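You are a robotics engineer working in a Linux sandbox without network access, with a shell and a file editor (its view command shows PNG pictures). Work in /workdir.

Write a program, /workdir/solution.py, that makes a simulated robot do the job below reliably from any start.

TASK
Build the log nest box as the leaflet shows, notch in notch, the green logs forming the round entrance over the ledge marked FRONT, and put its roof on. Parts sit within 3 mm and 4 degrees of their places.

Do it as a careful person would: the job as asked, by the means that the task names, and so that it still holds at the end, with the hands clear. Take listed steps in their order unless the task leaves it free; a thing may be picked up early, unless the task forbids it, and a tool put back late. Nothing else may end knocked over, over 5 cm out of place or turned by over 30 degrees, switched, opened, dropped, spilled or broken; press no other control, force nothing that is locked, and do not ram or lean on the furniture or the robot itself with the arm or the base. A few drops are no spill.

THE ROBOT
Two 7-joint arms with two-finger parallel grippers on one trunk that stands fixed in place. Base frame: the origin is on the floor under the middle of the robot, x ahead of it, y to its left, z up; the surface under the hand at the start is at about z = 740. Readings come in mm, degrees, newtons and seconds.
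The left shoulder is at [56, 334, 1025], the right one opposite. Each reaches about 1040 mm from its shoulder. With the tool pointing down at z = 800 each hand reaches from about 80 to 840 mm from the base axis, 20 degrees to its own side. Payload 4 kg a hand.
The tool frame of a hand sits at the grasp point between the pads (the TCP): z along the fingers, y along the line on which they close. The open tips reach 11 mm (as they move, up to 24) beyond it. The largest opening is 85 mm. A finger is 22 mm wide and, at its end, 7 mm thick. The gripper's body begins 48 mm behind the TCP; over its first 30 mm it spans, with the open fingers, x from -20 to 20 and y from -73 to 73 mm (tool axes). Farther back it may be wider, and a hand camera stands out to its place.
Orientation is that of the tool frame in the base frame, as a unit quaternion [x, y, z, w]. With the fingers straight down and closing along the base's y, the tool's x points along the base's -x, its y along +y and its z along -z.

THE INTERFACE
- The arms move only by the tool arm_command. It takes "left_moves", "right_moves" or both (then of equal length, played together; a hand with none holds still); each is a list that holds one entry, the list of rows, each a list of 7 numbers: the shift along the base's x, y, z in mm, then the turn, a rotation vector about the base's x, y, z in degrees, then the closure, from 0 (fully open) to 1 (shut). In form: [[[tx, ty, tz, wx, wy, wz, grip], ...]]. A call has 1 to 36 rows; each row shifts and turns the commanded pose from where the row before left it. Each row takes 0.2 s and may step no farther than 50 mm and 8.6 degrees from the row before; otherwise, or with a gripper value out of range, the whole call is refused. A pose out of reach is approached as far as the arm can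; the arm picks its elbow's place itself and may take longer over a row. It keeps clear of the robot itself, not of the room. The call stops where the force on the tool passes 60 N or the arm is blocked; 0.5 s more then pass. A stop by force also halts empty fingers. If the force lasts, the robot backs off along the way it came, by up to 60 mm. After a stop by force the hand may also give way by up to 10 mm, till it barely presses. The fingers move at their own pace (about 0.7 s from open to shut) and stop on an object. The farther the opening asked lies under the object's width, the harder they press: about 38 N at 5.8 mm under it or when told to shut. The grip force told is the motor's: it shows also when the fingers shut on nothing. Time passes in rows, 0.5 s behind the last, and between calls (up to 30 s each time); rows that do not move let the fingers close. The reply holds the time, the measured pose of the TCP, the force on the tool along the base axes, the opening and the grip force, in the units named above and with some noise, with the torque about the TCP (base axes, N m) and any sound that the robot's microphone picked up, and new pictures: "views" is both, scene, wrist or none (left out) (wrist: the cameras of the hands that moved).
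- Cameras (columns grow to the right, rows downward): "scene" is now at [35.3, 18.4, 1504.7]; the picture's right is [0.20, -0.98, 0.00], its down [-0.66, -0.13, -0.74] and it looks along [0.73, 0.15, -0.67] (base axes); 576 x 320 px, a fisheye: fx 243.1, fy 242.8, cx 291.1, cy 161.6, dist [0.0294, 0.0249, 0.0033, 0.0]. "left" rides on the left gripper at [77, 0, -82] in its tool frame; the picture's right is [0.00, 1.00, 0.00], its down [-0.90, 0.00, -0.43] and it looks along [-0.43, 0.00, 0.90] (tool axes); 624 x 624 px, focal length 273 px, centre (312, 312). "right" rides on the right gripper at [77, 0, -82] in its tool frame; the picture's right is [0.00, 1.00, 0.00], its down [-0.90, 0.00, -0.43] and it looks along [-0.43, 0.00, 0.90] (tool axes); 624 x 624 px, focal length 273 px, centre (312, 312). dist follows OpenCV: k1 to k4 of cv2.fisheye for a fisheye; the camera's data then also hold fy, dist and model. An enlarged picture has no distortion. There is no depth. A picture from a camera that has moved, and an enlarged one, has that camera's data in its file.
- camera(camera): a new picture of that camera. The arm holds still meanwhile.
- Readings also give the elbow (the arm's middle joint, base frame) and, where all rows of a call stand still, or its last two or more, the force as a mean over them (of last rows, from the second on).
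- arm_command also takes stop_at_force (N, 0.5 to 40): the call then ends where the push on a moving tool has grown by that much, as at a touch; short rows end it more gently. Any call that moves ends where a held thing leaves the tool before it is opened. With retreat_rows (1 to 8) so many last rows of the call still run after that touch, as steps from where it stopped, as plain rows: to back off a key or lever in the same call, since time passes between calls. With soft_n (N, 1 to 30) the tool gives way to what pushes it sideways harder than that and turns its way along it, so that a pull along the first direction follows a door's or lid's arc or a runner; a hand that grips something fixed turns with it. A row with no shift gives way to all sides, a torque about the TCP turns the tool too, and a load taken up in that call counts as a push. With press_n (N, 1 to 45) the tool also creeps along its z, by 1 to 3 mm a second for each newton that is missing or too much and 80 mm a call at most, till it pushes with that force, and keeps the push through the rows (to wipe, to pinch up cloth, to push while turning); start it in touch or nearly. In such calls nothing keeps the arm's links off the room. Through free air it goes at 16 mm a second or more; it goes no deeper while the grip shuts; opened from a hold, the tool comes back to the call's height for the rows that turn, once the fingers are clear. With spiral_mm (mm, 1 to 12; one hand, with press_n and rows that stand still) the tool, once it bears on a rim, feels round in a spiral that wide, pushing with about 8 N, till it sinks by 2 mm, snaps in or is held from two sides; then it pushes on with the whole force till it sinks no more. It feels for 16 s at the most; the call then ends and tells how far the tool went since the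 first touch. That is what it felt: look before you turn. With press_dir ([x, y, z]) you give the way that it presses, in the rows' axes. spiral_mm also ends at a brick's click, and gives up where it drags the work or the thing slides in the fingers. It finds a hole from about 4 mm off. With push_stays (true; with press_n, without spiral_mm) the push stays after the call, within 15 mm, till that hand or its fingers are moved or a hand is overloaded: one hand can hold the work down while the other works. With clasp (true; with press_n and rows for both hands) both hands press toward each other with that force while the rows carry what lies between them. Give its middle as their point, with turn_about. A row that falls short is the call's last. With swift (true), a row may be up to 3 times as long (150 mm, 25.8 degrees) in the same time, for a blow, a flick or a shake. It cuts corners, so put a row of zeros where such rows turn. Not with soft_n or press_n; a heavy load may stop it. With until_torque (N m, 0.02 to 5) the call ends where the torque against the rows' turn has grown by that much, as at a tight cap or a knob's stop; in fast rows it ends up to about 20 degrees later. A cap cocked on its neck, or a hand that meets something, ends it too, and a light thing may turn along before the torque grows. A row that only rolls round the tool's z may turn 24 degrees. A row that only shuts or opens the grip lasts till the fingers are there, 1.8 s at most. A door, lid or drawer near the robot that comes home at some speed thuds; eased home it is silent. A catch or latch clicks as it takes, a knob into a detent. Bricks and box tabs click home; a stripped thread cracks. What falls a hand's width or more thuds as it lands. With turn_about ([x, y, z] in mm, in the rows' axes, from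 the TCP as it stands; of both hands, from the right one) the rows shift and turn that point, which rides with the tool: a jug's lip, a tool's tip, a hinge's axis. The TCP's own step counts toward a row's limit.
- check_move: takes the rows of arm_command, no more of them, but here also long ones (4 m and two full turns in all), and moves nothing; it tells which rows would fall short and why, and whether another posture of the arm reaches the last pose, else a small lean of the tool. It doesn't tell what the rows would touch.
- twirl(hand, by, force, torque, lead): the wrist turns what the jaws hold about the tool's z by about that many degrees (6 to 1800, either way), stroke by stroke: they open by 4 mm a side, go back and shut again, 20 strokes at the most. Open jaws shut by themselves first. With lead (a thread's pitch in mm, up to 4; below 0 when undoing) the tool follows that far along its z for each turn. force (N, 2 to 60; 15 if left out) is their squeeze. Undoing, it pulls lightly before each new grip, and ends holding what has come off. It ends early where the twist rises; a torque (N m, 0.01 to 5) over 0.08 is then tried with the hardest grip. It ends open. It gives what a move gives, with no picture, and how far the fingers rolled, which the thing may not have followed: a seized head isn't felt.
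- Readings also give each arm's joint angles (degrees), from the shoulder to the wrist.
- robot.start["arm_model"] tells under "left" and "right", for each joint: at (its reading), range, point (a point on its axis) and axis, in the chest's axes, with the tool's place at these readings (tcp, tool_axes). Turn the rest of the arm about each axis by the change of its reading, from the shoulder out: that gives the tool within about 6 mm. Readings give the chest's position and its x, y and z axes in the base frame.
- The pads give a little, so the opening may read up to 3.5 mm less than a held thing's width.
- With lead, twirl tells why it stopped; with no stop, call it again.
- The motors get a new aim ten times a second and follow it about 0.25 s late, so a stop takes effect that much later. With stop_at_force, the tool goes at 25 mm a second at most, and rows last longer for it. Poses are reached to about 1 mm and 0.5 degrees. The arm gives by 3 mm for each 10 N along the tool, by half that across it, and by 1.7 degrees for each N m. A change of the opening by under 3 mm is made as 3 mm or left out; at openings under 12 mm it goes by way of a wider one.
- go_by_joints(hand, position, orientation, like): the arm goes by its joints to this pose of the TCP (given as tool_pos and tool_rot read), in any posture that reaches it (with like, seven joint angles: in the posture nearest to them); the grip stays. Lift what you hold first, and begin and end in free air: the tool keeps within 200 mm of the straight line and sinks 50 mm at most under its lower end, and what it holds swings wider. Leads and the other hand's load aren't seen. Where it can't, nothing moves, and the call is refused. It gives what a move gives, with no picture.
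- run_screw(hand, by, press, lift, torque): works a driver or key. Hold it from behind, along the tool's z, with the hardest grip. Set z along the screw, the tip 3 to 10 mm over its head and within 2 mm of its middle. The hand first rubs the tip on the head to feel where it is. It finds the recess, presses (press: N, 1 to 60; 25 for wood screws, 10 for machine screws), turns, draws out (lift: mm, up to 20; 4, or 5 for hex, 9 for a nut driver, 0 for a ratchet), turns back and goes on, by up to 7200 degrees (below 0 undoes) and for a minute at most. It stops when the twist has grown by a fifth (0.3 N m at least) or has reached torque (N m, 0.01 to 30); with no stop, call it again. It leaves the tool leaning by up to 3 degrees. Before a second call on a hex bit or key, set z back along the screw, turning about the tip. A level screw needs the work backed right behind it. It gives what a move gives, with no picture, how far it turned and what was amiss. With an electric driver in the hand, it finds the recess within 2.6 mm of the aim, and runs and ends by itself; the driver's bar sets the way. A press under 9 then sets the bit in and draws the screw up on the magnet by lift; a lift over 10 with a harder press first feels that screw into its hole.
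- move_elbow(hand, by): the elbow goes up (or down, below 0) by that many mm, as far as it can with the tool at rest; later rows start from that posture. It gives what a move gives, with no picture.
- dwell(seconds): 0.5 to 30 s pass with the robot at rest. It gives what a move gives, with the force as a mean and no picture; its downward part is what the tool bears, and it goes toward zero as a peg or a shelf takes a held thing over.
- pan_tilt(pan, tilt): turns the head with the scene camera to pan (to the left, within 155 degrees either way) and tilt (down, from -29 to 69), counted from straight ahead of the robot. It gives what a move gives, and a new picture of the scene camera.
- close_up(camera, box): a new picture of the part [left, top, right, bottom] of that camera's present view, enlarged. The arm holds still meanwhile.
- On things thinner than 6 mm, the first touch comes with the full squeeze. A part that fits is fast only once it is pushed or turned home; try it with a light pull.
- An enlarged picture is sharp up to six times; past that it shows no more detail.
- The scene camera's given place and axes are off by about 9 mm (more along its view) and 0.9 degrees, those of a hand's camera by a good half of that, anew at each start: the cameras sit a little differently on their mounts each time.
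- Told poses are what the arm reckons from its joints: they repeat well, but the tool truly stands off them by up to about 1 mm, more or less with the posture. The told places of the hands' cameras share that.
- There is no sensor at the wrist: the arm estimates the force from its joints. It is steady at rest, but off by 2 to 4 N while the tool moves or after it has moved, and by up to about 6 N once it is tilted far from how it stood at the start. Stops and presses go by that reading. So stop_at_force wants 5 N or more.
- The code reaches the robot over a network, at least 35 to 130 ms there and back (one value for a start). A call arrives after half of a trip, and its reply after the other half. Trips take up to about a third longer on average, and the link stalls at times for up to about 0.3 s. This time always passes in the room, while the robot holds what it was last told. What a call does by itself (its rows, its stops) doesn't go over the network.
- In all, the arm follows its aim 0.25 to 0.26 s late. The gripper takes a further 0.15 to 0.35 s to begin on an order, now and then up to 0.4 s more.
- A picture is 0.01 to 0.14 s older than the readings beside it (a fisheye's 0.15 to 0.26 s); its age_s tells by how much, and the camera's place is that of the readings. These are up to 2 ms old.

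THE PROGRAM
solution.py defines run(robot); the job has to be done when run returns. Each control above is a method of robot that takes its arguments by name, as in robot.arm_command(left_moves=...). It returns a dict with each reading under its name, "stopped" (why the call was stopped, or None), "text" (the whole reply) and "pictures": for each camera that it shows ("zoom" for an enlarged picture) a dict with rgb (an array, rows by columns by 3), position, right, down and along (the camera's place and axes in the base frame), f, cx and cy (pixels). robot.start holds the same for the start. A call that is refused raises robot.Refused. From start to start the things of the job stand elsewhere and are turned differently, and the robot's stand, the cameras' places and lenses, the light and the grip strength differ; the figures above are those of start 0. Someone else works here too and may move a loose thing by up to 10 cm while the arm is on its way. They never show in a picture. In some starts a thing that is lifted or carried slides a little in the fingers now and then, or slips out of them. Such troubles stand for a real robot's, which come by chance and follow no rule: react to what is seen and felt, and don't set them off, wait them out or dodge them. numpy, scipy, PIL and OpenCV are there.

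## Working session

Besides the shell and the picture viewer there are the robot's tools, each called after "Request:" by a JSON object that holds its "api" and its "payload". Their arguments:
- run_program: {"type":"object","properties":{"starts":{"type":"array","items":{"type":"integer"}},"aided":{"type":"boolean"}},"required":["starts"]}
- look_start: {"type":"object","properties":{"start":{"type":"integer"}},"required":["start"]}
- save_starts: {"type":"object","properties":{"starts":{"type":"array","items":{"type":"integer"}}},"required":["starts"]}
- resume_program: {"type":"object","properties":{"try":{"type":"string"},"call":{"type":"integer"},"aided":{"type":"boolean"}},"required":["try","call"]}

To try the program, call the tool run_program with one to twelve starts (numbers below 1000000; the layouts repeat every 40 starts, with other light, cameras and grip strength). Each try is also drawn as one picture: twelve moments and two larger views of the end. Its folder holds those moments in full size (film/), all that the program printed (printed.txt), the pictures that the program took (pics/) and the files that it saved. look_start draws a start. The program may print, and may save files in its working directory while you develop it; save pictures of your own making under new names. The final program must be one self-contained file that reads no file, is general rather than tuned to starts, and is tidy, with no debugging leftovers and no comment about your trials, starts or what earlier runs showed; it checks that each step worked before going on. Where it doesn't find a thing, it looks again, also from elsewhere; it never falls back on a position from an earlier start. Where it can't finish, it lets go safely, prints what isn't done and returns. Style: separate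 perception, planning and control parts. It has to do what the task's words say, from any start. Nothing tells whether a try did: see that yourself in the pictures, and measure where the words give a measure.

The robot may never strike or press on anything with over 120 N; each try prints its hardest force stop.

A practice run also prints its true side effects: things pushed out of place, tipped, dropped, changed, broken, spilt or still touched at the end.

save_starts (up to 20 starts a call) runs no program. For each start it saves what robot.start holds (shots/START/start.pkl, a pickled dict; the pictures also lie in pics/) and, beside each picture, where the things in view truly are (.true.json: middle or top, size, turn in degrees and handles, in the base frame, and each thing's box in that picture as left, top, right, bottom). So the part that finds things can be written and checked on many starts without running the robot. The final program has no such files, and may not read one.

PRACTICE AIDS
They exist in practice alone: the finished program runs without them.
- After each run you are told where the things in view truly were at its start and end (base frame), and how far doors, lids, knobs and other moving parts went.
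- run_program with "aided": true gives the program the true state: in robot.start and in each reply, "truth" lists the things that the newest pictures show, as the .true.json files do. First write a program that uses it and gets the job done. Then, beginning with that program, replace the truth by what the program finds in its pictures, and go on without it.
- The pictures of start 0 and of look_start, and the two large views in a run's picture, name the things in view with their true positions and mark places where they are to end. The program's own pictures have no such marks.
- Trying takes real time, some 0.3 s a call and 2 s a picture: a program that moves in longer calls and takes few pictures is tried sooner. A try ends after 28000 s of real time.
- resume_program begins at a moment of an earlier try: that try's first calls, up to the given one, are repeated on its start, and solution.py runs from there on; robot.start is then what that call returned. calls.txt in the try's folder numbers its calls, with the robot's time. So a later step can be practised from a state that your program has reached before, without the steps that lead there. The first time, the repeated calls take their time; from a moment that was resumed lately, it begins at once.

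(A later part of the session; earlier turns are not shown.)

View /workdir/pics/a.png

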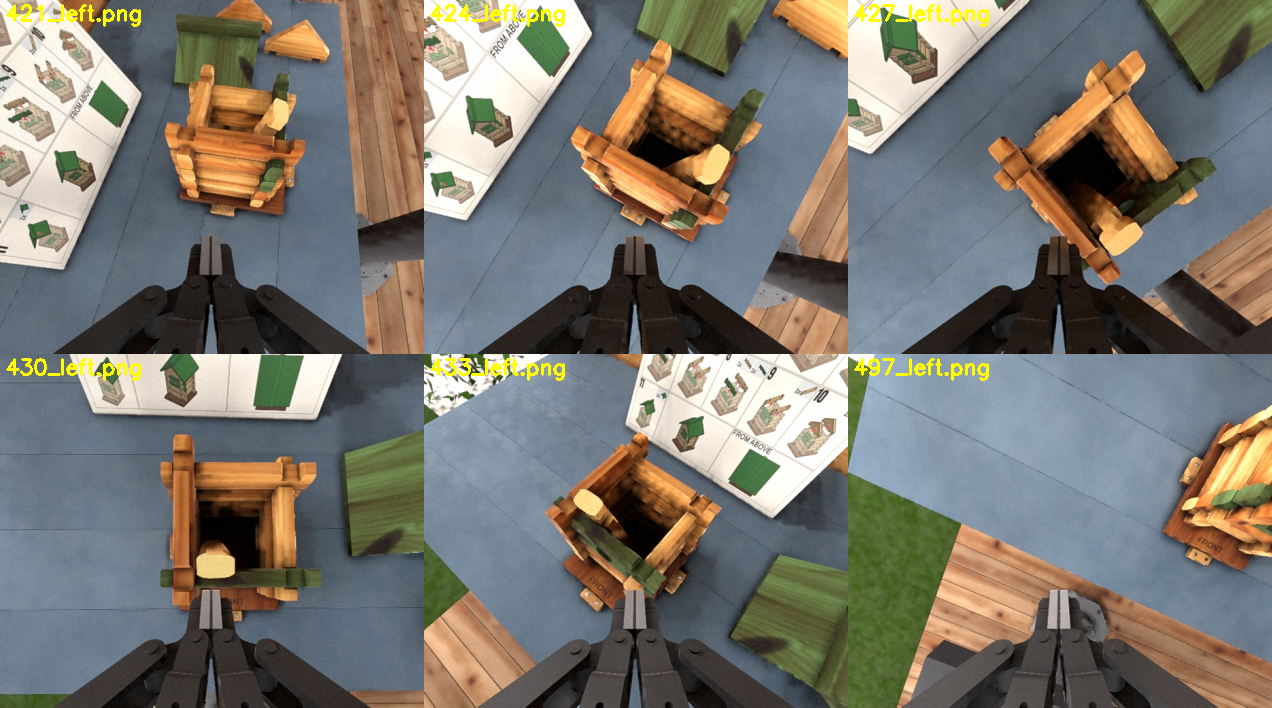

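```bash
cd /workdir; ls; wc -l src/*; df -h . | tail -1
```

```text
build.sh
cal0.npy
cal0.py
cal007.pkl
col.py
dev.py
devtail.py
ev.sh
ev2.sh
geo1.py
geo2.py
geo3.py
geo4.py
geo5.py
h.pkl
hov.py
hov2.py
lib.py
mont.py
mv.py
ortho0.py
pairs.pkl
parts007.pkl
pics
rect.py
resume.py
rp.py
runs
shots
sit0.pkl
sit48.pkl
solution.py
src
src_b1
src_b2
src_ctx2
src_ctx3
start0
strip.py
sub.py
t1.py
t10.py
t11.py
t12.py
t13.py
t14.py
t15.py
t16.py
t17.py
t18.py
t19.py
t2.py
t20.py
t21.py
t22.py
t3.py
t30.py
t31.py
t32.py
t33.py
t34.py
t35.py
t4.py
t40.py
t41.py
t42.py
t43.py
t44.py
t45.py
t46.py
t5.py
t6.py
t7.py
t8.py
t9.py
test_drop.py
test_stereo.py
test_turn.py
tri.py
    18 src/0_head.py
   179 src/1_geometry.py
   197 src/2_kit.py
   574 src/3_perception.py
   501 src/4_planning.py
   164 src/5_control.py
   399 src/6_job.py
  2032 total
/dev/vda        252G  6.5G   75G   8% /
```

```bash
cd /workdir; cat src/0_head.py src/1*.py src/2*.py
```

```text
"""Builds the log nest box: eight courses of notched logs, two gables and the roof.

Lengths are in mm and angles in degrees; a pose is a 4 x 4 matrix in the robot's base frame.
"""
import copy
import functools
import itertools
from collections import Counter
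from dataclasses import dataclass

import cv2
import numpy as np
from numpy.lib.stride_tricks import sliding_window_view
from scipy.optimize import least_squares, linear_sum_assignment
from scipy.spatial import ConvexHull, KDTree
from scipy.spatial.transform import Rotation


# ======================================================================================
# Geometry
# ======================================================================================

def frame(position=(0, 0, 0), yaw=0.0, pitch=0.0, roll=0.0):
    """The pose at a position, turned about z, with its x raised by pitch, rolled about its x."""
    pose = np.eye(4)
    pose[:3, :3] = Rotation.from_euler("ZYX", [yaw, -pitch, roll], degrees=True).as_matrix()
    pose[:3, 3] = position
    return pose


def twist(vector):
    """The pose of a shift and a rotation vector, or the poses of an array of them."""
    vector = np.array(vector, float)
    pose = np.tile(np.eye(4), (*vector.shape[:-1], 1, 1))
    pose[..., :3, :3] = Rotation.from_rotvec(vector[..., 3:], degrees=True).as_matrix()
    pose[..., :3, 3] = vector[..., :3]
    return pose


def inverse(pose):
    return np.linalg.inv(pose)


def apply(pose, points):
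    """Points as a pose, or each of an array of poses, places them."""
    placed = np.asarray(points, float) @ np.swapaxes(pose[..., :3, :3], -1, -2)
    return placed + (pose[..., None, :3, 3] if pose.ndim > 2 else pose[:3, 3])


def raised(pose, by):
    return frame((0, 0, by)) @ pose


def shifted(pose, step):
    """The pose after a shift and a turn about its origin, both in base axes."""
    return frame(pose[:3, 3]) @ twist(step) @ frame(-pose[:3, 3]) @ pose


def step_between(start, end):
    """The shift and the rotation vector, in base axes, that lead from one pose to another."""
    turn = Rotation.from_matrix(end[:3, :3] @ start[:3, :3].T).as_rotvec(degrees=True)
    return np.concatenate([end[:3, 3] - start[:3, 3], turn])


def deviation(nominal, pose):
    """The shift and turn of a pose from a nominal one, in the nominal one's axes."""
    return step_between(np.eye(4), inverse(nominal) @ pose)


def distance(a, b):
    """How far two poses lie apart, seen from above."""
    return float(np.linalg.norm(a[:2, 3] - b[:2, 3]))


def heading(pose):
    return float(np.degrees(np.arctan2(pose[1, 0], pose[0, 0])))


def wrap(angle, period=360.0):
    return (angle + period / 2) % period - period / 2


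def box(xs, ys, zs):
    return np.array(list(itertools.product(xs, ys, zs)), float)


def covering(triangle, spacing):
    """Points all over a triangle."""
    a, b, c = triangle
    count = int(max(np.linalg.norm(side) for side in (a - b, b - c, c - a)) / spacing) + 1
    u, v = np.array(np.triu_indices(count + 1))[..., None] / count
    return a * u + b * (v - u) + c * (1 - v)


def thinned(rows, spacing):
    """One of the rows for each cell of a grid that they fall in."""
    return rows[np.unique(np.round(rows / spacing), axis=0, return_index=True)[1]]


class Solid:
    """A union of convex pieces, each given by its corners."""

    def __init__(self, pieces):
        self.pieces = [np.asarray(piece, float) for piece in pieces]
        self.hulls = [ConvexHull(piece) for piece in self.pieces]
        faces = [np.unique(hull.equations.round(5) + 0.0, axis=0) for hull in self.hulls]
        most = max(len(planes) for planes in faces)
        self.planes = np.array([np.resize(planes, (most, 4)) for planes in faces])
        corners = np.concatenate(self.pieces)
        self.low, self.high = corners.min(axis=0), corners.max(axis=0)

    def surfaces(self, spacing):
        """For each piece, points all over its surface."""
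        faces = [[covering(piece[face], spacing) for face in hull.simplices]
                 for piece, hull in zip(self.pieces, self.hulls)]
        return [np.concatenate([piece, thinned(np.concatenate(points), spacing / 1.5)])
                for piece, points in zip(self.pieces, faces)]

    def facets(self):
        """A search tree of points on the outside, and the normals there."""
        faces = [(covering(piece[face], 2.0), plane[:3]) for piece, hull in zip(self.pieces, self.hulls)
                 for face, plane in zip(hull.simplices, hull.equations)]
        rows = np.concatenate([np.hstack([points, np.broadcast_to(normal, points.shape)]) for points, normal in faces])
        rows = thinned(rows, (2, 2, 2, 0.3, 0.3, 0.3))
        rows = rows[self.distance(rows[:, :3] + 0.5 * rows[:, 3:]) > 0.3]
        return KDTree(rows[:, :3]), rows[:, 3:]

    def distance(self, points):
        """How far points lie outside the solid at least (below 0 inside)."""
        sides = np.tensordot(points, self.planes[..., :3], ([-1], [2])) + self.planes[..., 3]
        return sides.max(axis=-1).min(axis=-1)

    def hides(self, eye, points, margin=-0.3):
        """Which points the solid, grown by margin, hides from the eye."""
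        hidden = np.zeros(len(points), bool)
        rays = points - eye
        with np.errstate(divide="ignore", invalid="ignore"):
            low, high = (self.low - margin - eye) / rays, (self.high + margin - eye) / rays
            enter = np.minimum(low, high).max(axis=1)
            near = (enter < np.maximum(low, high).min(axis=1)) & (enter < 1)
            at_eye = self.planes[..., :3] @ eye + self.planes[..., 3] - margin
            rate = np.tensordot(rays[near], self.planes[..., :3], ([-1], [2]))
            crossing = -at_eye / rate
        enter = np.where(rate < 0, crossing, 0.0).max(axis=2).clip(0)
        leave = np.where(rate >= 0, crossing, 1.0).min(axis=2).clip(max=1)
        hidden[near] = (enter < leave).any(axis=1)
        return hidden


class Shape(Solid):
    """A solid with points along its edges; each has its edge's direction and its wedge."""

    def __init__(self, pieces, spacing=3.0):
        super().__init__(pieces)
        points, tangents = [], []
        for corners, hull in zip(self.pieces, self.hulls):
            for face, neighbours in enumerate(hull.neighbors):
                for k, other in enumerate(neighbours):
                    if other < face or hull.equations[face, :3] @ hull.equations[other, :3] > 0.9999:
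                        continue
                    a, b = corners[np.delete(hull.simplices[face], k)]
                    length = np.linalg.norm(b - a)
                    if length < 4.0:
                        continue
                    count = int(round(length / (spacing if length > 25 else spacing / 2)))
                    points.extend(a + (b - a) * (np.arange(count)[:, None] + 1) / (count + 1))
                    tangents.extend([(b - a) / length] * count)
        points, first = np.unique(np.round(points, 3), axis=0, return_index=True)
        tangents = np.array(tangents)[first]
        u = np.cross(tangents, [0.31, 0.52, 0.80])
        u /= np.linalg.norm(u, axis=1, keepdims=True)
        v = np.cross(tangents, u)
        angles = np.linspace(0, 2 * np.pi, 120, endpoint=False)
        inward, share = np.zeros_like(points), np.zeros(len(points))
        for angle in angles:
            way = np.cos(angle) * u + np.sin(angle) * v
            inside = self.distance(points + 0.3 * way) < 1e-3
            inward += way * inside[:, None]
            share += inside / len(angles)
        real = (np.abs(share - 0.5) > 0.012) & (share < 0.9) & (share > 0.05)
        self.points, self.tangents = points[real], tangents[real]
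        self.inward = inward[real] / np.linalg.norm(inward[real], axis=1, keepdims=True)
        self.half_angle = share[real] * np.pi


def carved(section, stations):
    """Convex pieces of a bar along x with a (y, z) section, cut to (x, bottom, top) stations."""
    def cut(x, bottom, top):
        levels = [bottom, top] + [z for _, z in section if bottom < z < top]
        widths = np.interp(levels, [z for _, z in section], [y for y, _ in section])
        return [(x, side * y, z) for y, z in zip(widths, levels) for side in (-1, 1)]

    whole = [(-x, bottom, top) for x, bottom, top in stations[::-1] if x > 0] + list(stations)
    return [cut(*a) + cut(*b) for a, b in zip(whole, whole[1:]) if b[0] > a[0]]


# ======================================================================================
# The kit, the leaflet's plan and the gripper
# ======================================================================================

TABLE_Z = 740.0
NOTCH = 58.0            # from a log's middle to the middle of a notch
COURSE = 16.25          # the rise from one course to the next
SILL_Z = 16.2           # the axis of the base's two sills above the table
SLOPE = 0.625           # of the gables and the roof
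GABLE_TOP = 55.5
LOG_SECTION = [(7.2, -16), (9.1, -12), (10, -7), (10, 7), (9.1, 12), (7.2, 16)]
NOTCH_PROFILE = [(NOTCH - 12.6, 0), (NOTCH - 10.6, 2.5), (NOTCH - 10.6, 7.9), (NOTCH + 10.6, 7.9),
                 (NOTCH + 10.6, 2.5), (NOTCH + 12.6, 0), (82.5, 0)]


def log_pieces(hollow=()):
    """A log about its middle; hollow is the (x, z) outline of a cut in the middle of its top."""
    return carved(LOG_SECTION, [(x, -16, z) for x, z in hollow]
                  + [(x, depth - 16, 16 - depth) for x, depth in NOTCH_PROFILE])


def gable_pieces():
    return carved([(10, -16), (10, 60)],
                  [(x, depth - 16, GABLE_TOP - SLOPE * x) for x, depth in [(0, 0)] + NOTCH_PROFILE])


def roof_pieces():
    """The roof about the point under its middle that is level with its eaves."""
    slabs = [[(x, side * y, SLOPE * (100 - y) + z) for x in (-95, 95) for y in (0, 100) for z in (0, 10)]
             for side in (-1, 1)]
    return slabs + [box((-97.3, 97.3), (-10.7, 10.7), (65.6, 88))]


def base_pieces():
    """The base about the foot of the box's axis; its x runs from the FRONT ledge to the back."""
    sill = carved(LOG_SECTION, [(x, -2.5, 16 - depth) for x, depth in NOTCH_PROFILE])
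    cleats = [box((-21.5, 21.5), (side * 85, side * 101), (0, 12)) for side in (-1, 1)]
    cleats += [box(xs, (-21.5, 21.5), (0, 12)) for xs in ((-128, -112), (85, 101))]
    body = [box((-111.7, 84.6), (-84.6, 84.6), (0, 15.5))]
    return body + [np.add(piece, (0, y, SILL_Z)) for piece in sill for y in (-NOTCH, NOTCH)], cleats


class Kind:
    """A kind of part with a certain face up, and how the fingers take it from above."""

    def __init__(self, stock, pieces, bulk=None, width=20.0, tip_z=-9.0, offsets=(0, -14, 14, -27, 27),
                 awkward=(), drop_in=16.0, two_way=True):
        self.stock = stock          # what the part is, however it lies
        self.green = stock in ("green log", "roof")
        self.shape = Shape(pieces)
        self.bulk = Solid(bulk or [np.concatenate(pieces)])     # a simple solid round it, to keep clear of
        self.skin = np.concatenate(self.bulk.surfaces(7.0))
        grid = box(*(np.arange(low + 2, high, (high - low) / 24) for low, high in zip(self.shape.low, self.shape.high)))
        around = [self.shape.distance(grid + step) < 0.01 for step in np.vstack([2 * np.eye(3), -2 * np.eye(3)])]
        self.core = grid[np.all(around, axis=0)]                # points well inside it
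        self.width = width          # the opening that the gripper reads on it
        self.openings = [min(width + room, 85.0) for room in (16, 11, 7, 4.5)]
        self.elbow_room = 0.7 * self.shape.high[2] + 14     # it may hinder the fingers at parts nearer than this
        self.tip_z = tip_z          # how low on it the fingertips come
        self.offsets = offsets      # where along it the fingers take it
        self.awkward = awkward      # (offset, tip_z) of holds for when those are blocked
        self.drop_in = drop_in      # how far it sinks into what carries it
        self.two_way = two_way      # whether it is the same with its ends swapped
        self.turns = []             # (kind, its pose in this one's frame) after a quarter turn about its length

    def on_side(self, **holding):
        """The kind of this part when it has fallen on its side."""
        lay = frame(roll=90) @ frame((0, 0, -(self.shape.low[2] + self.shape.high[2]) / 2))
        flat = Kind(self.stock, [apply(lay, piece) for piece in self.shape.pieces], tip_z=-6.5,
                    width=self.shape.high[2] - self.shape.low[2], **holding)
        flat.turns_into(self, lay)
        return flat

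    def turns_into(self, other, pose):
        self.turns.append((other, pose))
        other.turns.append((self, inverse(pose)))


def make_base():
    pieces, cleats = base_pieces()
    sills = [np.concatenate(pieces[1 + k::2]) for k in (0, 1)]
    return Kind("base", pieces, [pieces[0], *sills, *cleats])


ENTRANCE_PIECES = log_pieces([(0, 2), (7.5, 4), (13, 9.5), (15, 16)])
LOG_HOLDS = ((-73, -9), (73, -9), (-24, 5), (24, 5))
FLAT_HOLDS = ((-74, -6.5), (74, -6.5))
BASE = make_base()
WALL = Kind("wall log", log_pieces(), awkward=LOG_HOLDS)
HOLE_UP = Kind("green log", ENTRANCE_PIECES, offsets=(-24, 24), awkward=LOG_HOLDS)
HOLE_DOWN = Kind("green log", [np.multiply(piece, (1, 1, -1)) for piece in ENTRANCE_PIECES], offsets=(-24, 24),
                 awkward=LOG_HOLDS)
GABLE = Kind("gable", gable_pieces(), tip_z=10.0, awkward=((-44, -5), (44, -5), (0, 30)))
ROOF = Kind("roof", roof_pieces(), [np.concatenate(roof_pieces()[:2]), roof_pieces()[2]], width=22.0, tip_z=70.0,
            offsets=(0, -12, 12), drop_in=62.0)
WALL_FLAT = WALL.on_side(offsets=(0, -30, 30), awkward=FLAT_HOLDS)
GREEN_FLAT = HOLE_UP.on_side(offsets=(-30, 30), awkward=FLAT_HOLDS, two_way=False)
GABLE_FLAT = GABLE.on_side(offsets=(0,), two_way=False)
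WALL_FLAT.turns_into(WALL, frame(roll=-90))
GREEN_FLAT.turns_into(HOLE_DOWN, frame(roll=-90))
KINDS = (WALL, HOLE_UP, HOLE_DOWN, GABLE, ROOF, WALL_FLAT, GREEN_FLAT, GABLE_FLAT)


@dataclass(eq=False)
class Part:
    kind: Kind
    pose: np.ndarray

    def at_rest(self):
        """Its pose if it lay level on the table."""
        return resting(self.kind, *self.pose[:2, 3], heading(self.pose))

    def astray(self):
        """Whether it leans or lies on something."""
        return np.abs(deviation(self.at_rest(), self.pose)).max() > 0.5

    def lies_at(self, pose):
        """Whether it has this pose, either way round, as near as views can tell."""
        return any((np.abs(deviation(stance, self.pose)) < (3, 3, 2.5, 8, 1.6, 3)).all()
                   for stance in stances(self.kind, pose))

    def righted(self):
        """The same part as the kind that it lies nearest to."""
        ways = [self]
        for _ in range(2):
            ways += [Part(kind, pose @ turn) for way in ways for pose in stances(way.kind, way.pose)
                     for kind, turn in way.kind.turns]
        return max(ways, key=lambda way: way.pose[2, 2])


def resting(kind, x, y, yaw):
    """The pose of a part that rests on the table."""
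    return frame((x, y, TABLE_Z - kind.shape.low[2]), yaw)


def stances(kind, pose, leans=(0,)):
    """A part's pose each way round that it is alike, with each lean about the floor of its notches."""
    seat = frame((0, 0, -8.5))
    return np.array([pose @ frame(yaw=yaw) @ seat @ frame(roll=lean) @ inverse(seat)
                     for yaw in ((0, 180) if kind.two_way else (0,)) for lean in leans])


@dataclass(frozen=True, eq=False)
class Slot:
    """A part's place in the base's frame, and the leaflet's step that fills it."""
    name: str
    kind: Kind
    pose: np.ndarray
    step: int


def leaflet():
    slots = []
    for course in range(1, 10):
        z = SILL_Z + COURSE * course
        if course % 2:
            places = {"back": frame((NOTCH, 0, z), 90), "front": frame((-NOTCH, 0, z), 90)}
        else:
            places = {"left": frame((0, NOTCH, z)), "right": frame((0, -NOTCH, z))}
        for side, pose in places.items():
            kind = GABLE if course == 9 else {("front", 5): HOLE_UP, ("front", 7): HOLE_DOWN}.get((side, course), WALL)
            slots.append(Slot(f"step {course + 1}, {side} {kind.stock}", kind, pose, course + 1))
    roof_z = SILL_Z + 9 * COURSE + GABLE_TOP - SLOPE * 100 + 0.5
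    return slots + [Slot("step 11, roof", ROOF, frame((0, 0, roof_z)), 11)]


def finger_reach(opening):
    """How far the fingertips stand beyond the TCP."""
    return float(np.interp(opening, [0, 20, 40, 60, 85], [24.3, 24.0, 22.3, 18.8, 11.0]))


def gripper_pieces(opening):
    """The fingers, their links and the gripper's body, in the tool frame."""
    inner, tip = opening / 2, finger_reach(opening)
    pieces = [box((-38, 38), (-45, 45), (-200, -92)), box((-18, 18), (-45, 45), (-92, -46))]
    for side in (-1, 1):
        pieces.append(box((-11, 11), (side * inner, side * (inner + 6.7)), (tip - 38, tip)))
        pieces.append(box((-8, 8), (side * (inner + 6.7), side * (inner + 13.3)), (tip - 38, tip - 5)))
        pieces.append(np.concatenate([box((-15, 15), (side * inner, side * (inner + 16)), (tip - 38,)),
                                      box((-15, 15), (side * (inner + 32),), (tip - 45,)),
                                      box((-20, 20), (side * 8, side * 73), (-64, -80))]))
    return pieces


HAND_FITTINGS = [box((62, 102), (-24, 24), (-120, -80)), box((-58, -35), (-24, 24), (-127, -83))]
WRIST = box((-46, 46), (-46, 46), (-360, -200))


@functools.cache
def hand_skin(opening):
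    """Points all over the hand and the wrist, in the tool frame."""
    pieces = gripper_pieces(opening)
    return np.concatenate(Solid(pieces[2:]).surfaces(6.0) + Solid(pieces[:2] + HAND_FITTINGS).surfaces(12.0)
                          + Solid([WRIST]).surfaces(25.0))
```

```bash
cd /workdir; sed -n 1,300p src/3_perception.py
```

```text
# ======================================================================================
# Perception
# ======================================================================================

class View:
    """A picture of a hand camera, with the places of the camera and the gripper."""

    def __init__(self, picture, tool, opening):
        self.rgb = np.ascontiguousarray(picture["rgb"], np.uint8)
        self.focal, self.centre = picture["f"], np.array([picture["cx"], picture["cy"]]) - 0.5
        axes = np.array([picture["right"], picture["down"], picture["along"]], float).T
        self.told = np.eye(4)
        self.told[:3, :3] = Rotation.from_matrix(axes).as_matrix()
        self.told[:3, 3] = picture["position"]
        self.camera = self.told
        self.tool, self.gripper = tool, Solid(gripper_pieces(opening))
        red, green, blue = np.moveaxis(cv2.GaussianBlur(np.float32(self.rgb), (0, 0), 0.7) + 10, 2, 0)
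        glare = ((red - 235) / 25).clip(0, 1) * (green / red).clip(0, 1) ** 4
        self.warmth = np.log((red + green) / (2 * blue)) + 0.4 * glare
        self.redness = np.log(red / green) + 0.3 * glare

    def table_tint(self):
        """The warmth and redness of the table top, which is the bluest thing in sight."""
        rows = slice(len(self.rgb) // 2)
        warmth, redness = self.warmth[rows], self.redness[rows]
        table = warmth < np.percentile(warmth, 25)
        return np.array([np.median(warmth[table]), np.median(redness[table])])

    def balance(self, tint):
        """Takes out the colour cast, so that the table's tint reads 0."""
        self.warmth -= tint[0]
        self.redness -= tint[1]
        return self

    def calibrate(self, mount_error):
        self.camera = self.told @ twist(mount_error)
        return self

    def reframe(self, correction):
        self.told, self.camera, self.tool = (correction @ pose for pose in (self.told, self.camera, self.tool))
        return self

    def pixels(self, in_camera):
        return self.focal * in_camera[..., :2] / in_camera[..., 2:].clip(1.0) + self.centre

    def sees(self, points, obstacles=(), border=6):
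        """Which points lie in the picture, clear of the gripper and of (solid, pose) obstacles."""
        in_camera = apply(inverse(self.camera), points)
        pixels = self.pixels(in_camera)
        size = np.array(self.rgb.shape[1::-1])
        seen = (in_camera[:, 2] > 20) & (pixels > border).all(axis=1) & (pixels < size - border).all(axis=1)
        for solid, pose, margin in [(self.gripper, self.tool, 1.5)] + [(*o, -0.3) for o in obstacles]:
            local = inverse(pose)
            seen[seen] = ~solid.hides(apply(local, self.camera[:3, 3]), apply(local, points[seen]), margin)
        return seen


def sample(image, pixels):
    flat = pixels.reshape(len(pixels), -1, 2).astype(np.float32)
    values = cv2.remap(image, flat, None, cv2.INTER_LINEAR, borderMode=cv2.BORDER_REPLICATE)
    return values.reshape(pixels.shape[:-1] + image.shape[2:])


class EdgeProbe:
    """The visible edge points of a shape in a view, and how edge-like the picture is across them."""

    def __init__(self, view, shape, pose, obstacles, radius, outline_only=False):
        eye = apply(inverse(pose), view.camera[:3, 3])
        sight = shape.points - eye
        sight -= shape.tangents * (sight * shape.tangents).sum(axis=1, keepdims=True)
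        sight /= np.linalg.norm(sight, axis=1, keepdims=True)
        outline = np.abs((sight * shape.inward).sum(axis=1)) < np.cos(shape.half_angle)
        keep = outline if outline_only else outline | (np.abs(shape.half_angle - np.pi / 2) > 0.35)
        keep = np.flatnonzero(keep)
        keep = keep[view.sees(apply(pose, shape.points[keep]), [(shape, pose), *obstacles])]
        self.view = view
        self.points, self.outline = shape.points[keep], outline[keep]
        self.lengthwise = np.abs(shape.tangents[keep, 0]) > 0.7
        self.offsets = np.arange(-radius, radius + 0.01, 0.5)
        if not len(keep):
            self.strength = self.step = self.inside = np.zeros((0, len(self.offsets)))
            self.pixels = self.normals = np.zeros((0, 2))
            return
        relative = inverse(view.camera) @ pose
        self.pixels = view.pixels(apply(relative, self.points))
        along = view.pixels(apply(relative, self.points + shape.tangents[keep])) - self.pixels
        along /= np.linalg.norm(along, axis=1, keepdims=True) + 1e-9
        self.normals = along[:, ::-1] * [1, -1]
        inward = view.pixels(apply(relative, self.points + shape.inward[keep])) - self.pixels
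        self.normals *= np.where((self.normals * inward).sum(axis=1) > 0, -1, 1)[:, None]
        wide = np.arange(-radius - 2.5, radius + 2.51, 0.5)
        grid = (self.pixels[:, None, None] + wide[:, None, None] * self.normals[:, None, None]
                + np.array([-1.5, 0, 1.5])[:, None] * along[:, None, None])
        colour = sample(view.rgb, grid).mean(axis=2, dtype=np.float32)
        warm = sample(view.warmth, grid).mean(axis=2).clip(0.12, 0.47)
        change = np.linalg.norm(colour[:, 6:-4] - colour[:, 4:-6], axis=2)
        self.strength = change / (colour[:, 5:-5].mean(axis=2) + 60)
        self.step = ((warm[:, :-10] - warm[:, 10:]) / 0.35).clip(0, 1) * self.outline[:, None]
        self.inside = (warm[:, :-10] - 0.12) / 0.35

    def shift(self, relative):
        """How far each point lies across its edge for another pose of the shape in the camera."""
        return ((self.view.pixels(apply(relative, self.points)) - self.pixels) * self.normals).sum(axis=-1)

    def nearest_edges(self, shift, spread, against_table):
        """For each point, the offset of the edge near shift, and how much it can be trusted."""
        if against_table:
            evidence = np.minimum(self.strength, 0.6) ** 2 * (0.15 + self.step)
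        else:
            evidence = np.minimum(self.strength, 0.25) ** 2 * (0.05 + self.inside)
        evidence = evidence * np.exp(-0.5 * ((self.offsets - shift[:, None]) / spread) ** 2)
        total = evidence.sum(axis=1)
        return (evidence @ self.offsets + 1e-9 * shift) / (total + 1e-9), total / (total + 0.01 * spread)

    def hits(self):
        """For each point, from 0 to 1, how well it lies on an edge with wood or green behind it."""
        near = np.abs(self.offsets) <= self.offsets[-1] / 3 + 0.01
        peak = self.strength[:, near].max(axis=1)
        sharp = peak / (self.strength[:, ~near].max(axis=1) + 1e-6)
        return (peak / 0.06).clip(0, 1) * ((sharp - 0.7) / 0.3).clip(0, 1) * self.inside[:, near].max(axis=1)


def fit(sights, place, start, prior, radii, against_table=True):
    """Finds the parameters x at which shapes' edges lie best on the pictures' edges.

    sights are (view, shape, obstacles); place(x) gives each sight's pose in its camera's frame;
    prior is how far each parameter is expected to lie from its start.
    """
    start, prior = np.array(start, float), np.array(prior, float)
    x = start.copy()
    for radius in radii:
        poses = place(x)
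        probes = [EdgeProbe(view, shape, view.camera @ pose, obstacles, radius, outline_only=radius > 6)
                  for (view, shape, obstacles), pose in zip(sights, poses)]
        slopes = np.array([np.concatenate([p.shift(q) for p, q in zip(probes, place(x + 0.01 * unit))]) / 0.01
                           for unit in np.eye(len(x))]).T
        bounds = np.cumsum([len(p.points) for p in probes])[:-1]
        change = np.zeros(len(x))
        for spread in np.geomspace(radius / 1.6, max(radius / 4, 0.8), 10):
            found = [probe.nearest_edges(shift, spread, against_table)
                     for probe, shift in zip(probes, np.split(slopes @ change, bounds))]
            offsets, weights = (np.concatenate(column) for column in zip(*found))
            weighted = slopes.T * weights / 4.0
            change = np.linalg.solve(weighted @ slopes + np.diag(prior ** -2.0),
                                     weighted @ offsets - (x - start) / prior ** 2)
        x += change
    return x


def shapes_of(parts):
    return [(part.kind.shape, part.pose) for part in parts]


def locate(views, kind, pose, others, prior, radii=(10, 5, 3), against_table=True):
    """The pose near the given one that fits the views.

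    prior is its doubt in shift and turn: along the part, across it and upward.
    """
    axes = frame(pose[:3, 3], heading(pose))

    def moved(x):
        return axes @ twist(x) @ inverse(axes) @ pose

    sights = [(view, kind.shape, shapes_of(others)) for view in views]
    return moved(fit(sights, lambda x: [inverse(view.camera) @ moved(x) for view in views], np.zeros(6),
                     prior, radii, against_table))


def support(views, kind, pose, others):
    """The share of a part's edges that the views bear out (along or across it, whichever is less).

    It is None where too little of the part is in sight to tell.
    """
    def radius(view):
        return 4.5 if np.linalg.norm(view.camera[:3, 3] - pose[:3, 3]) < 190 else 3

    probes = [EdgeProbe(view, kind.shape, pose, shapes_of(others), radius(view)) for view in views]
    hits = np.concatenate([probe.hits() for probe in probes])
    lengthwise = np.concatenate([probe.lengthwise for probe in probes])
    if min(lengthwise.sum(), (~lengthwise).sum()) < 12:
        return None
    return min(hits[lengthwise].mean(), hits[~lengthwise].mean())


def slide(before, after, kind, pose):
    """How a held part has moved in the fingers between two views, in its own frame; None if it can't be told.

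    pose is the part's at the first view. The pictures are compared across the part's edges.
    """
    def standard(profiles):
        profiles = np.sqrt(np.minimum(profiles, 0.25))
        profiles = profiles - profiles.mean(axis=-1, keepdims=True)
        return profiles / np.sqrt((profiles ** 2).sum(axis=-1, keepdims=True) + 0.02)

    reach = 24
    after = copy.copy(after)
    after.camera, after.tool, after.gripper = before.camera, before.tool, before.gripper
    was, now = EdgeProbe(before, kind.shape, pose, [], 4), EdgeProbe(after, kind.shape, pose, [], 4 + reach)
    pattern = standard(was.strength)
    likeness = np.einsum("ik,isk->is", pattern, standard(sliding_window_view(now.strength, len(was.offsets), axis=1)))
    weights = 1 / np.where(was.lengthwise, was.lengthwise.sum(), (~was.lengthwise).sum())
    weights /= weights @ (pattern ** 2).sum(axis=1)
    best = np.zeros(3)
    for steps in (box(range(-6, 7), range(-16, 3), range(-6, 7)), box(*[np.linspace(-1, 1, 9)] * 3)):
        trials = best + steps
        moves = np.array([frame((x, 0, z), pitch=pitch) for x, z, pitch in trials])
        columns = 2 * (was.shift(inverse(before.camera) @ pose @ moves) + reach)
        scores = sample(np.float32(likeness), np.stack(np.broadcast_arrays(columns, range(len(weights))), axis=-1))
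        scores = scores @ weights - 0.02 * np.abs(trials[:, ::2]).sum(axis=1)
        best = trials[scores.argmax()]
    trace("    slide", best, scores.max())  # dev
    return frame((best[0], 0, best[1]), pitch=best[2]) if scores.max() > 0.4 else None


ON_TABLE = (6, 6, 0.01, 0.01, 0.01, 4)
IN_PLACE = (1, 1, 1, 1, 1, 1)
ASTRAY = (3, 2, 2, 6, 2, 2)


class TableMap:
    """What stands on the table, from above: a cell is free if any view sees the table through it."""

    CELL = 3.0
    XS, YS = np.arange(360, 1030, CELL), np.arange(-720, 720, CELL)

    def __init__(self, views):
        self.views = views
        self.clear = [self.clear_pixels(view) for view in views]
        self.levels = {}

    @staticmethod
    def clear_pixels(view):
        height, width = view.warmth.shape
        grid = np.stack(np.meshgrid(np.arange(4, width, 8), np.arange(4, height, 8)), axis=-1).reshape(-1, 2)
        rays = np.column_stack([(grid - view.centre) / view.focal, np.ones(len(grid))])
        clear = view.sees(apply(view.camera, 300 * rays), border=0).reshape(height // 8, width // 8)
        clear = cv2.erode(clear.astype(np.float32), np.ones((3, 3)), borderValue=0)
        return cv2.resize(clear, (width, height))

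    def probe(self, points):
        """How surely each point is filled (nan where no view sees it), and how green it is."""
        filled, green, seen = np.full(points.shape[:-1], np.nan), 0.0, 0
        for view, clear in zip(self.views, self.clear):
            pixels = view.pixels(apply(inverse(view.camera), points)).clip(-1, 2000)
            valid = sample(clear, pixels) > 0.99
            warm = ((sample(view.warmth, pixels) - 0.15) / 0.25).clip(0, 1)
            filled = np.fmin(filled, np.where(valid, warm, np.nan))
            green = green + valid * (sample(view.redness, pixels) < 0.17)
            seen = seen + valid
        return filled, green / np.maximum(seen, 1)

    def level(self, height):
        if height not in self.levels:
            cells = np.stack(np.meshgrid(self.XS, self.YS, [TABLE_Z + height], indexing="ij"), axis=-1)[:, :, 0]
            filled, green = self.probe(cells)
            self.levels[height] = np.nan_to_num(filled, nan=0.3), green
        return self.levels[height]

    def top(self):
        """The space over the table top, as far as the views show it."""
        free = cv2.morphologyEx(np.uint8(self.level(0)[0] < 0.05), cv2.MORPH_OPEN, np.ones((9, 9)))
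        _, labels, stats, _ = cv2.connectedComponentsWithStats(free)
        i, j = np.nonzero(labels == 1 + stats[1:, cv2.CC_STAT_AREA].argmax())
        corners = cv2.boxPoints(cv2.minAreaRect(np.float32([self.XS[i], self.YS[j]]).T))
        return Solid([[(x, y, z) for x, y in corners for z in (0, 2 * TABLE_Z)]])

    def hollowness(self, part):
        """The share of a part's inside through which the table is seen."""
        return (self.probe(apply(part.pose, part.kind.core))[0] < 0.15).mean()

    def plausible(self, part, known, top):
        """Whether a part could be there, with some view showing much of it against the table."""
        def in_the_open(view):
            eye, core = view.camera[:3, 3], apply(part.pose, part.kind.core[::20])
            behind = eye + (core - eye) * (TABLE_Z - eye[2]) / (core[:, 2:] - eye[2])
            return view.sees(behind, shapes_of(known)).mean() > 0.4

        return (top.distance(part.pose[:3, 3]) < -15 and self.hollowness(part) < 0.2 and sunk(part, known) < 0.05
                and any(map(in_the_open, facing(self.views, part.pose))))

    def template(self, outlines, yaw):
        """Weights that add up the cells inside convex outlines, and those in a band round them."""
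        outlines = [apply(frame(yaw=yaw), points)[:, 1::-1] / self.CELL for points in outlines]
        half = int(np.abs(np.concatenate(outlines)).max()) + 5
        inside = np.zeros((2 * half + 1,) * 2, np.uint8)
        for points in outlines:
            cv2.fillConvexPoly(inside, cv2.convexHull(np.int32((points + half) * 16)), 1, shift=4)
        band = cv2.dilate(inside, np.ones((7, 7))) - cv2.dilate(inside, np.ones((3, 3)))
        inside = cv2.erode(inside, np.ones((3, 3)))
        return inside / inside.sum(), band / band.sum()

    def unexplained(self, known):
        """0 for the cells that known parts cover, 1 for the others."""
        cells = np.ones((len(self.XS), len(self.YS)), np.float32)
        for part in known:
            corners = (apply(part.pose, part.kind.skin)[:, 1::-1] - (self.YS[0], self.XS[0])) / self.CELL
            cv2.fillConvexPoly(cells, cv2.convexHull(np.int32(corners * 16)), 0, shift=4)
        return cells

    def candidates(self, kind, known=(), most=30):
```

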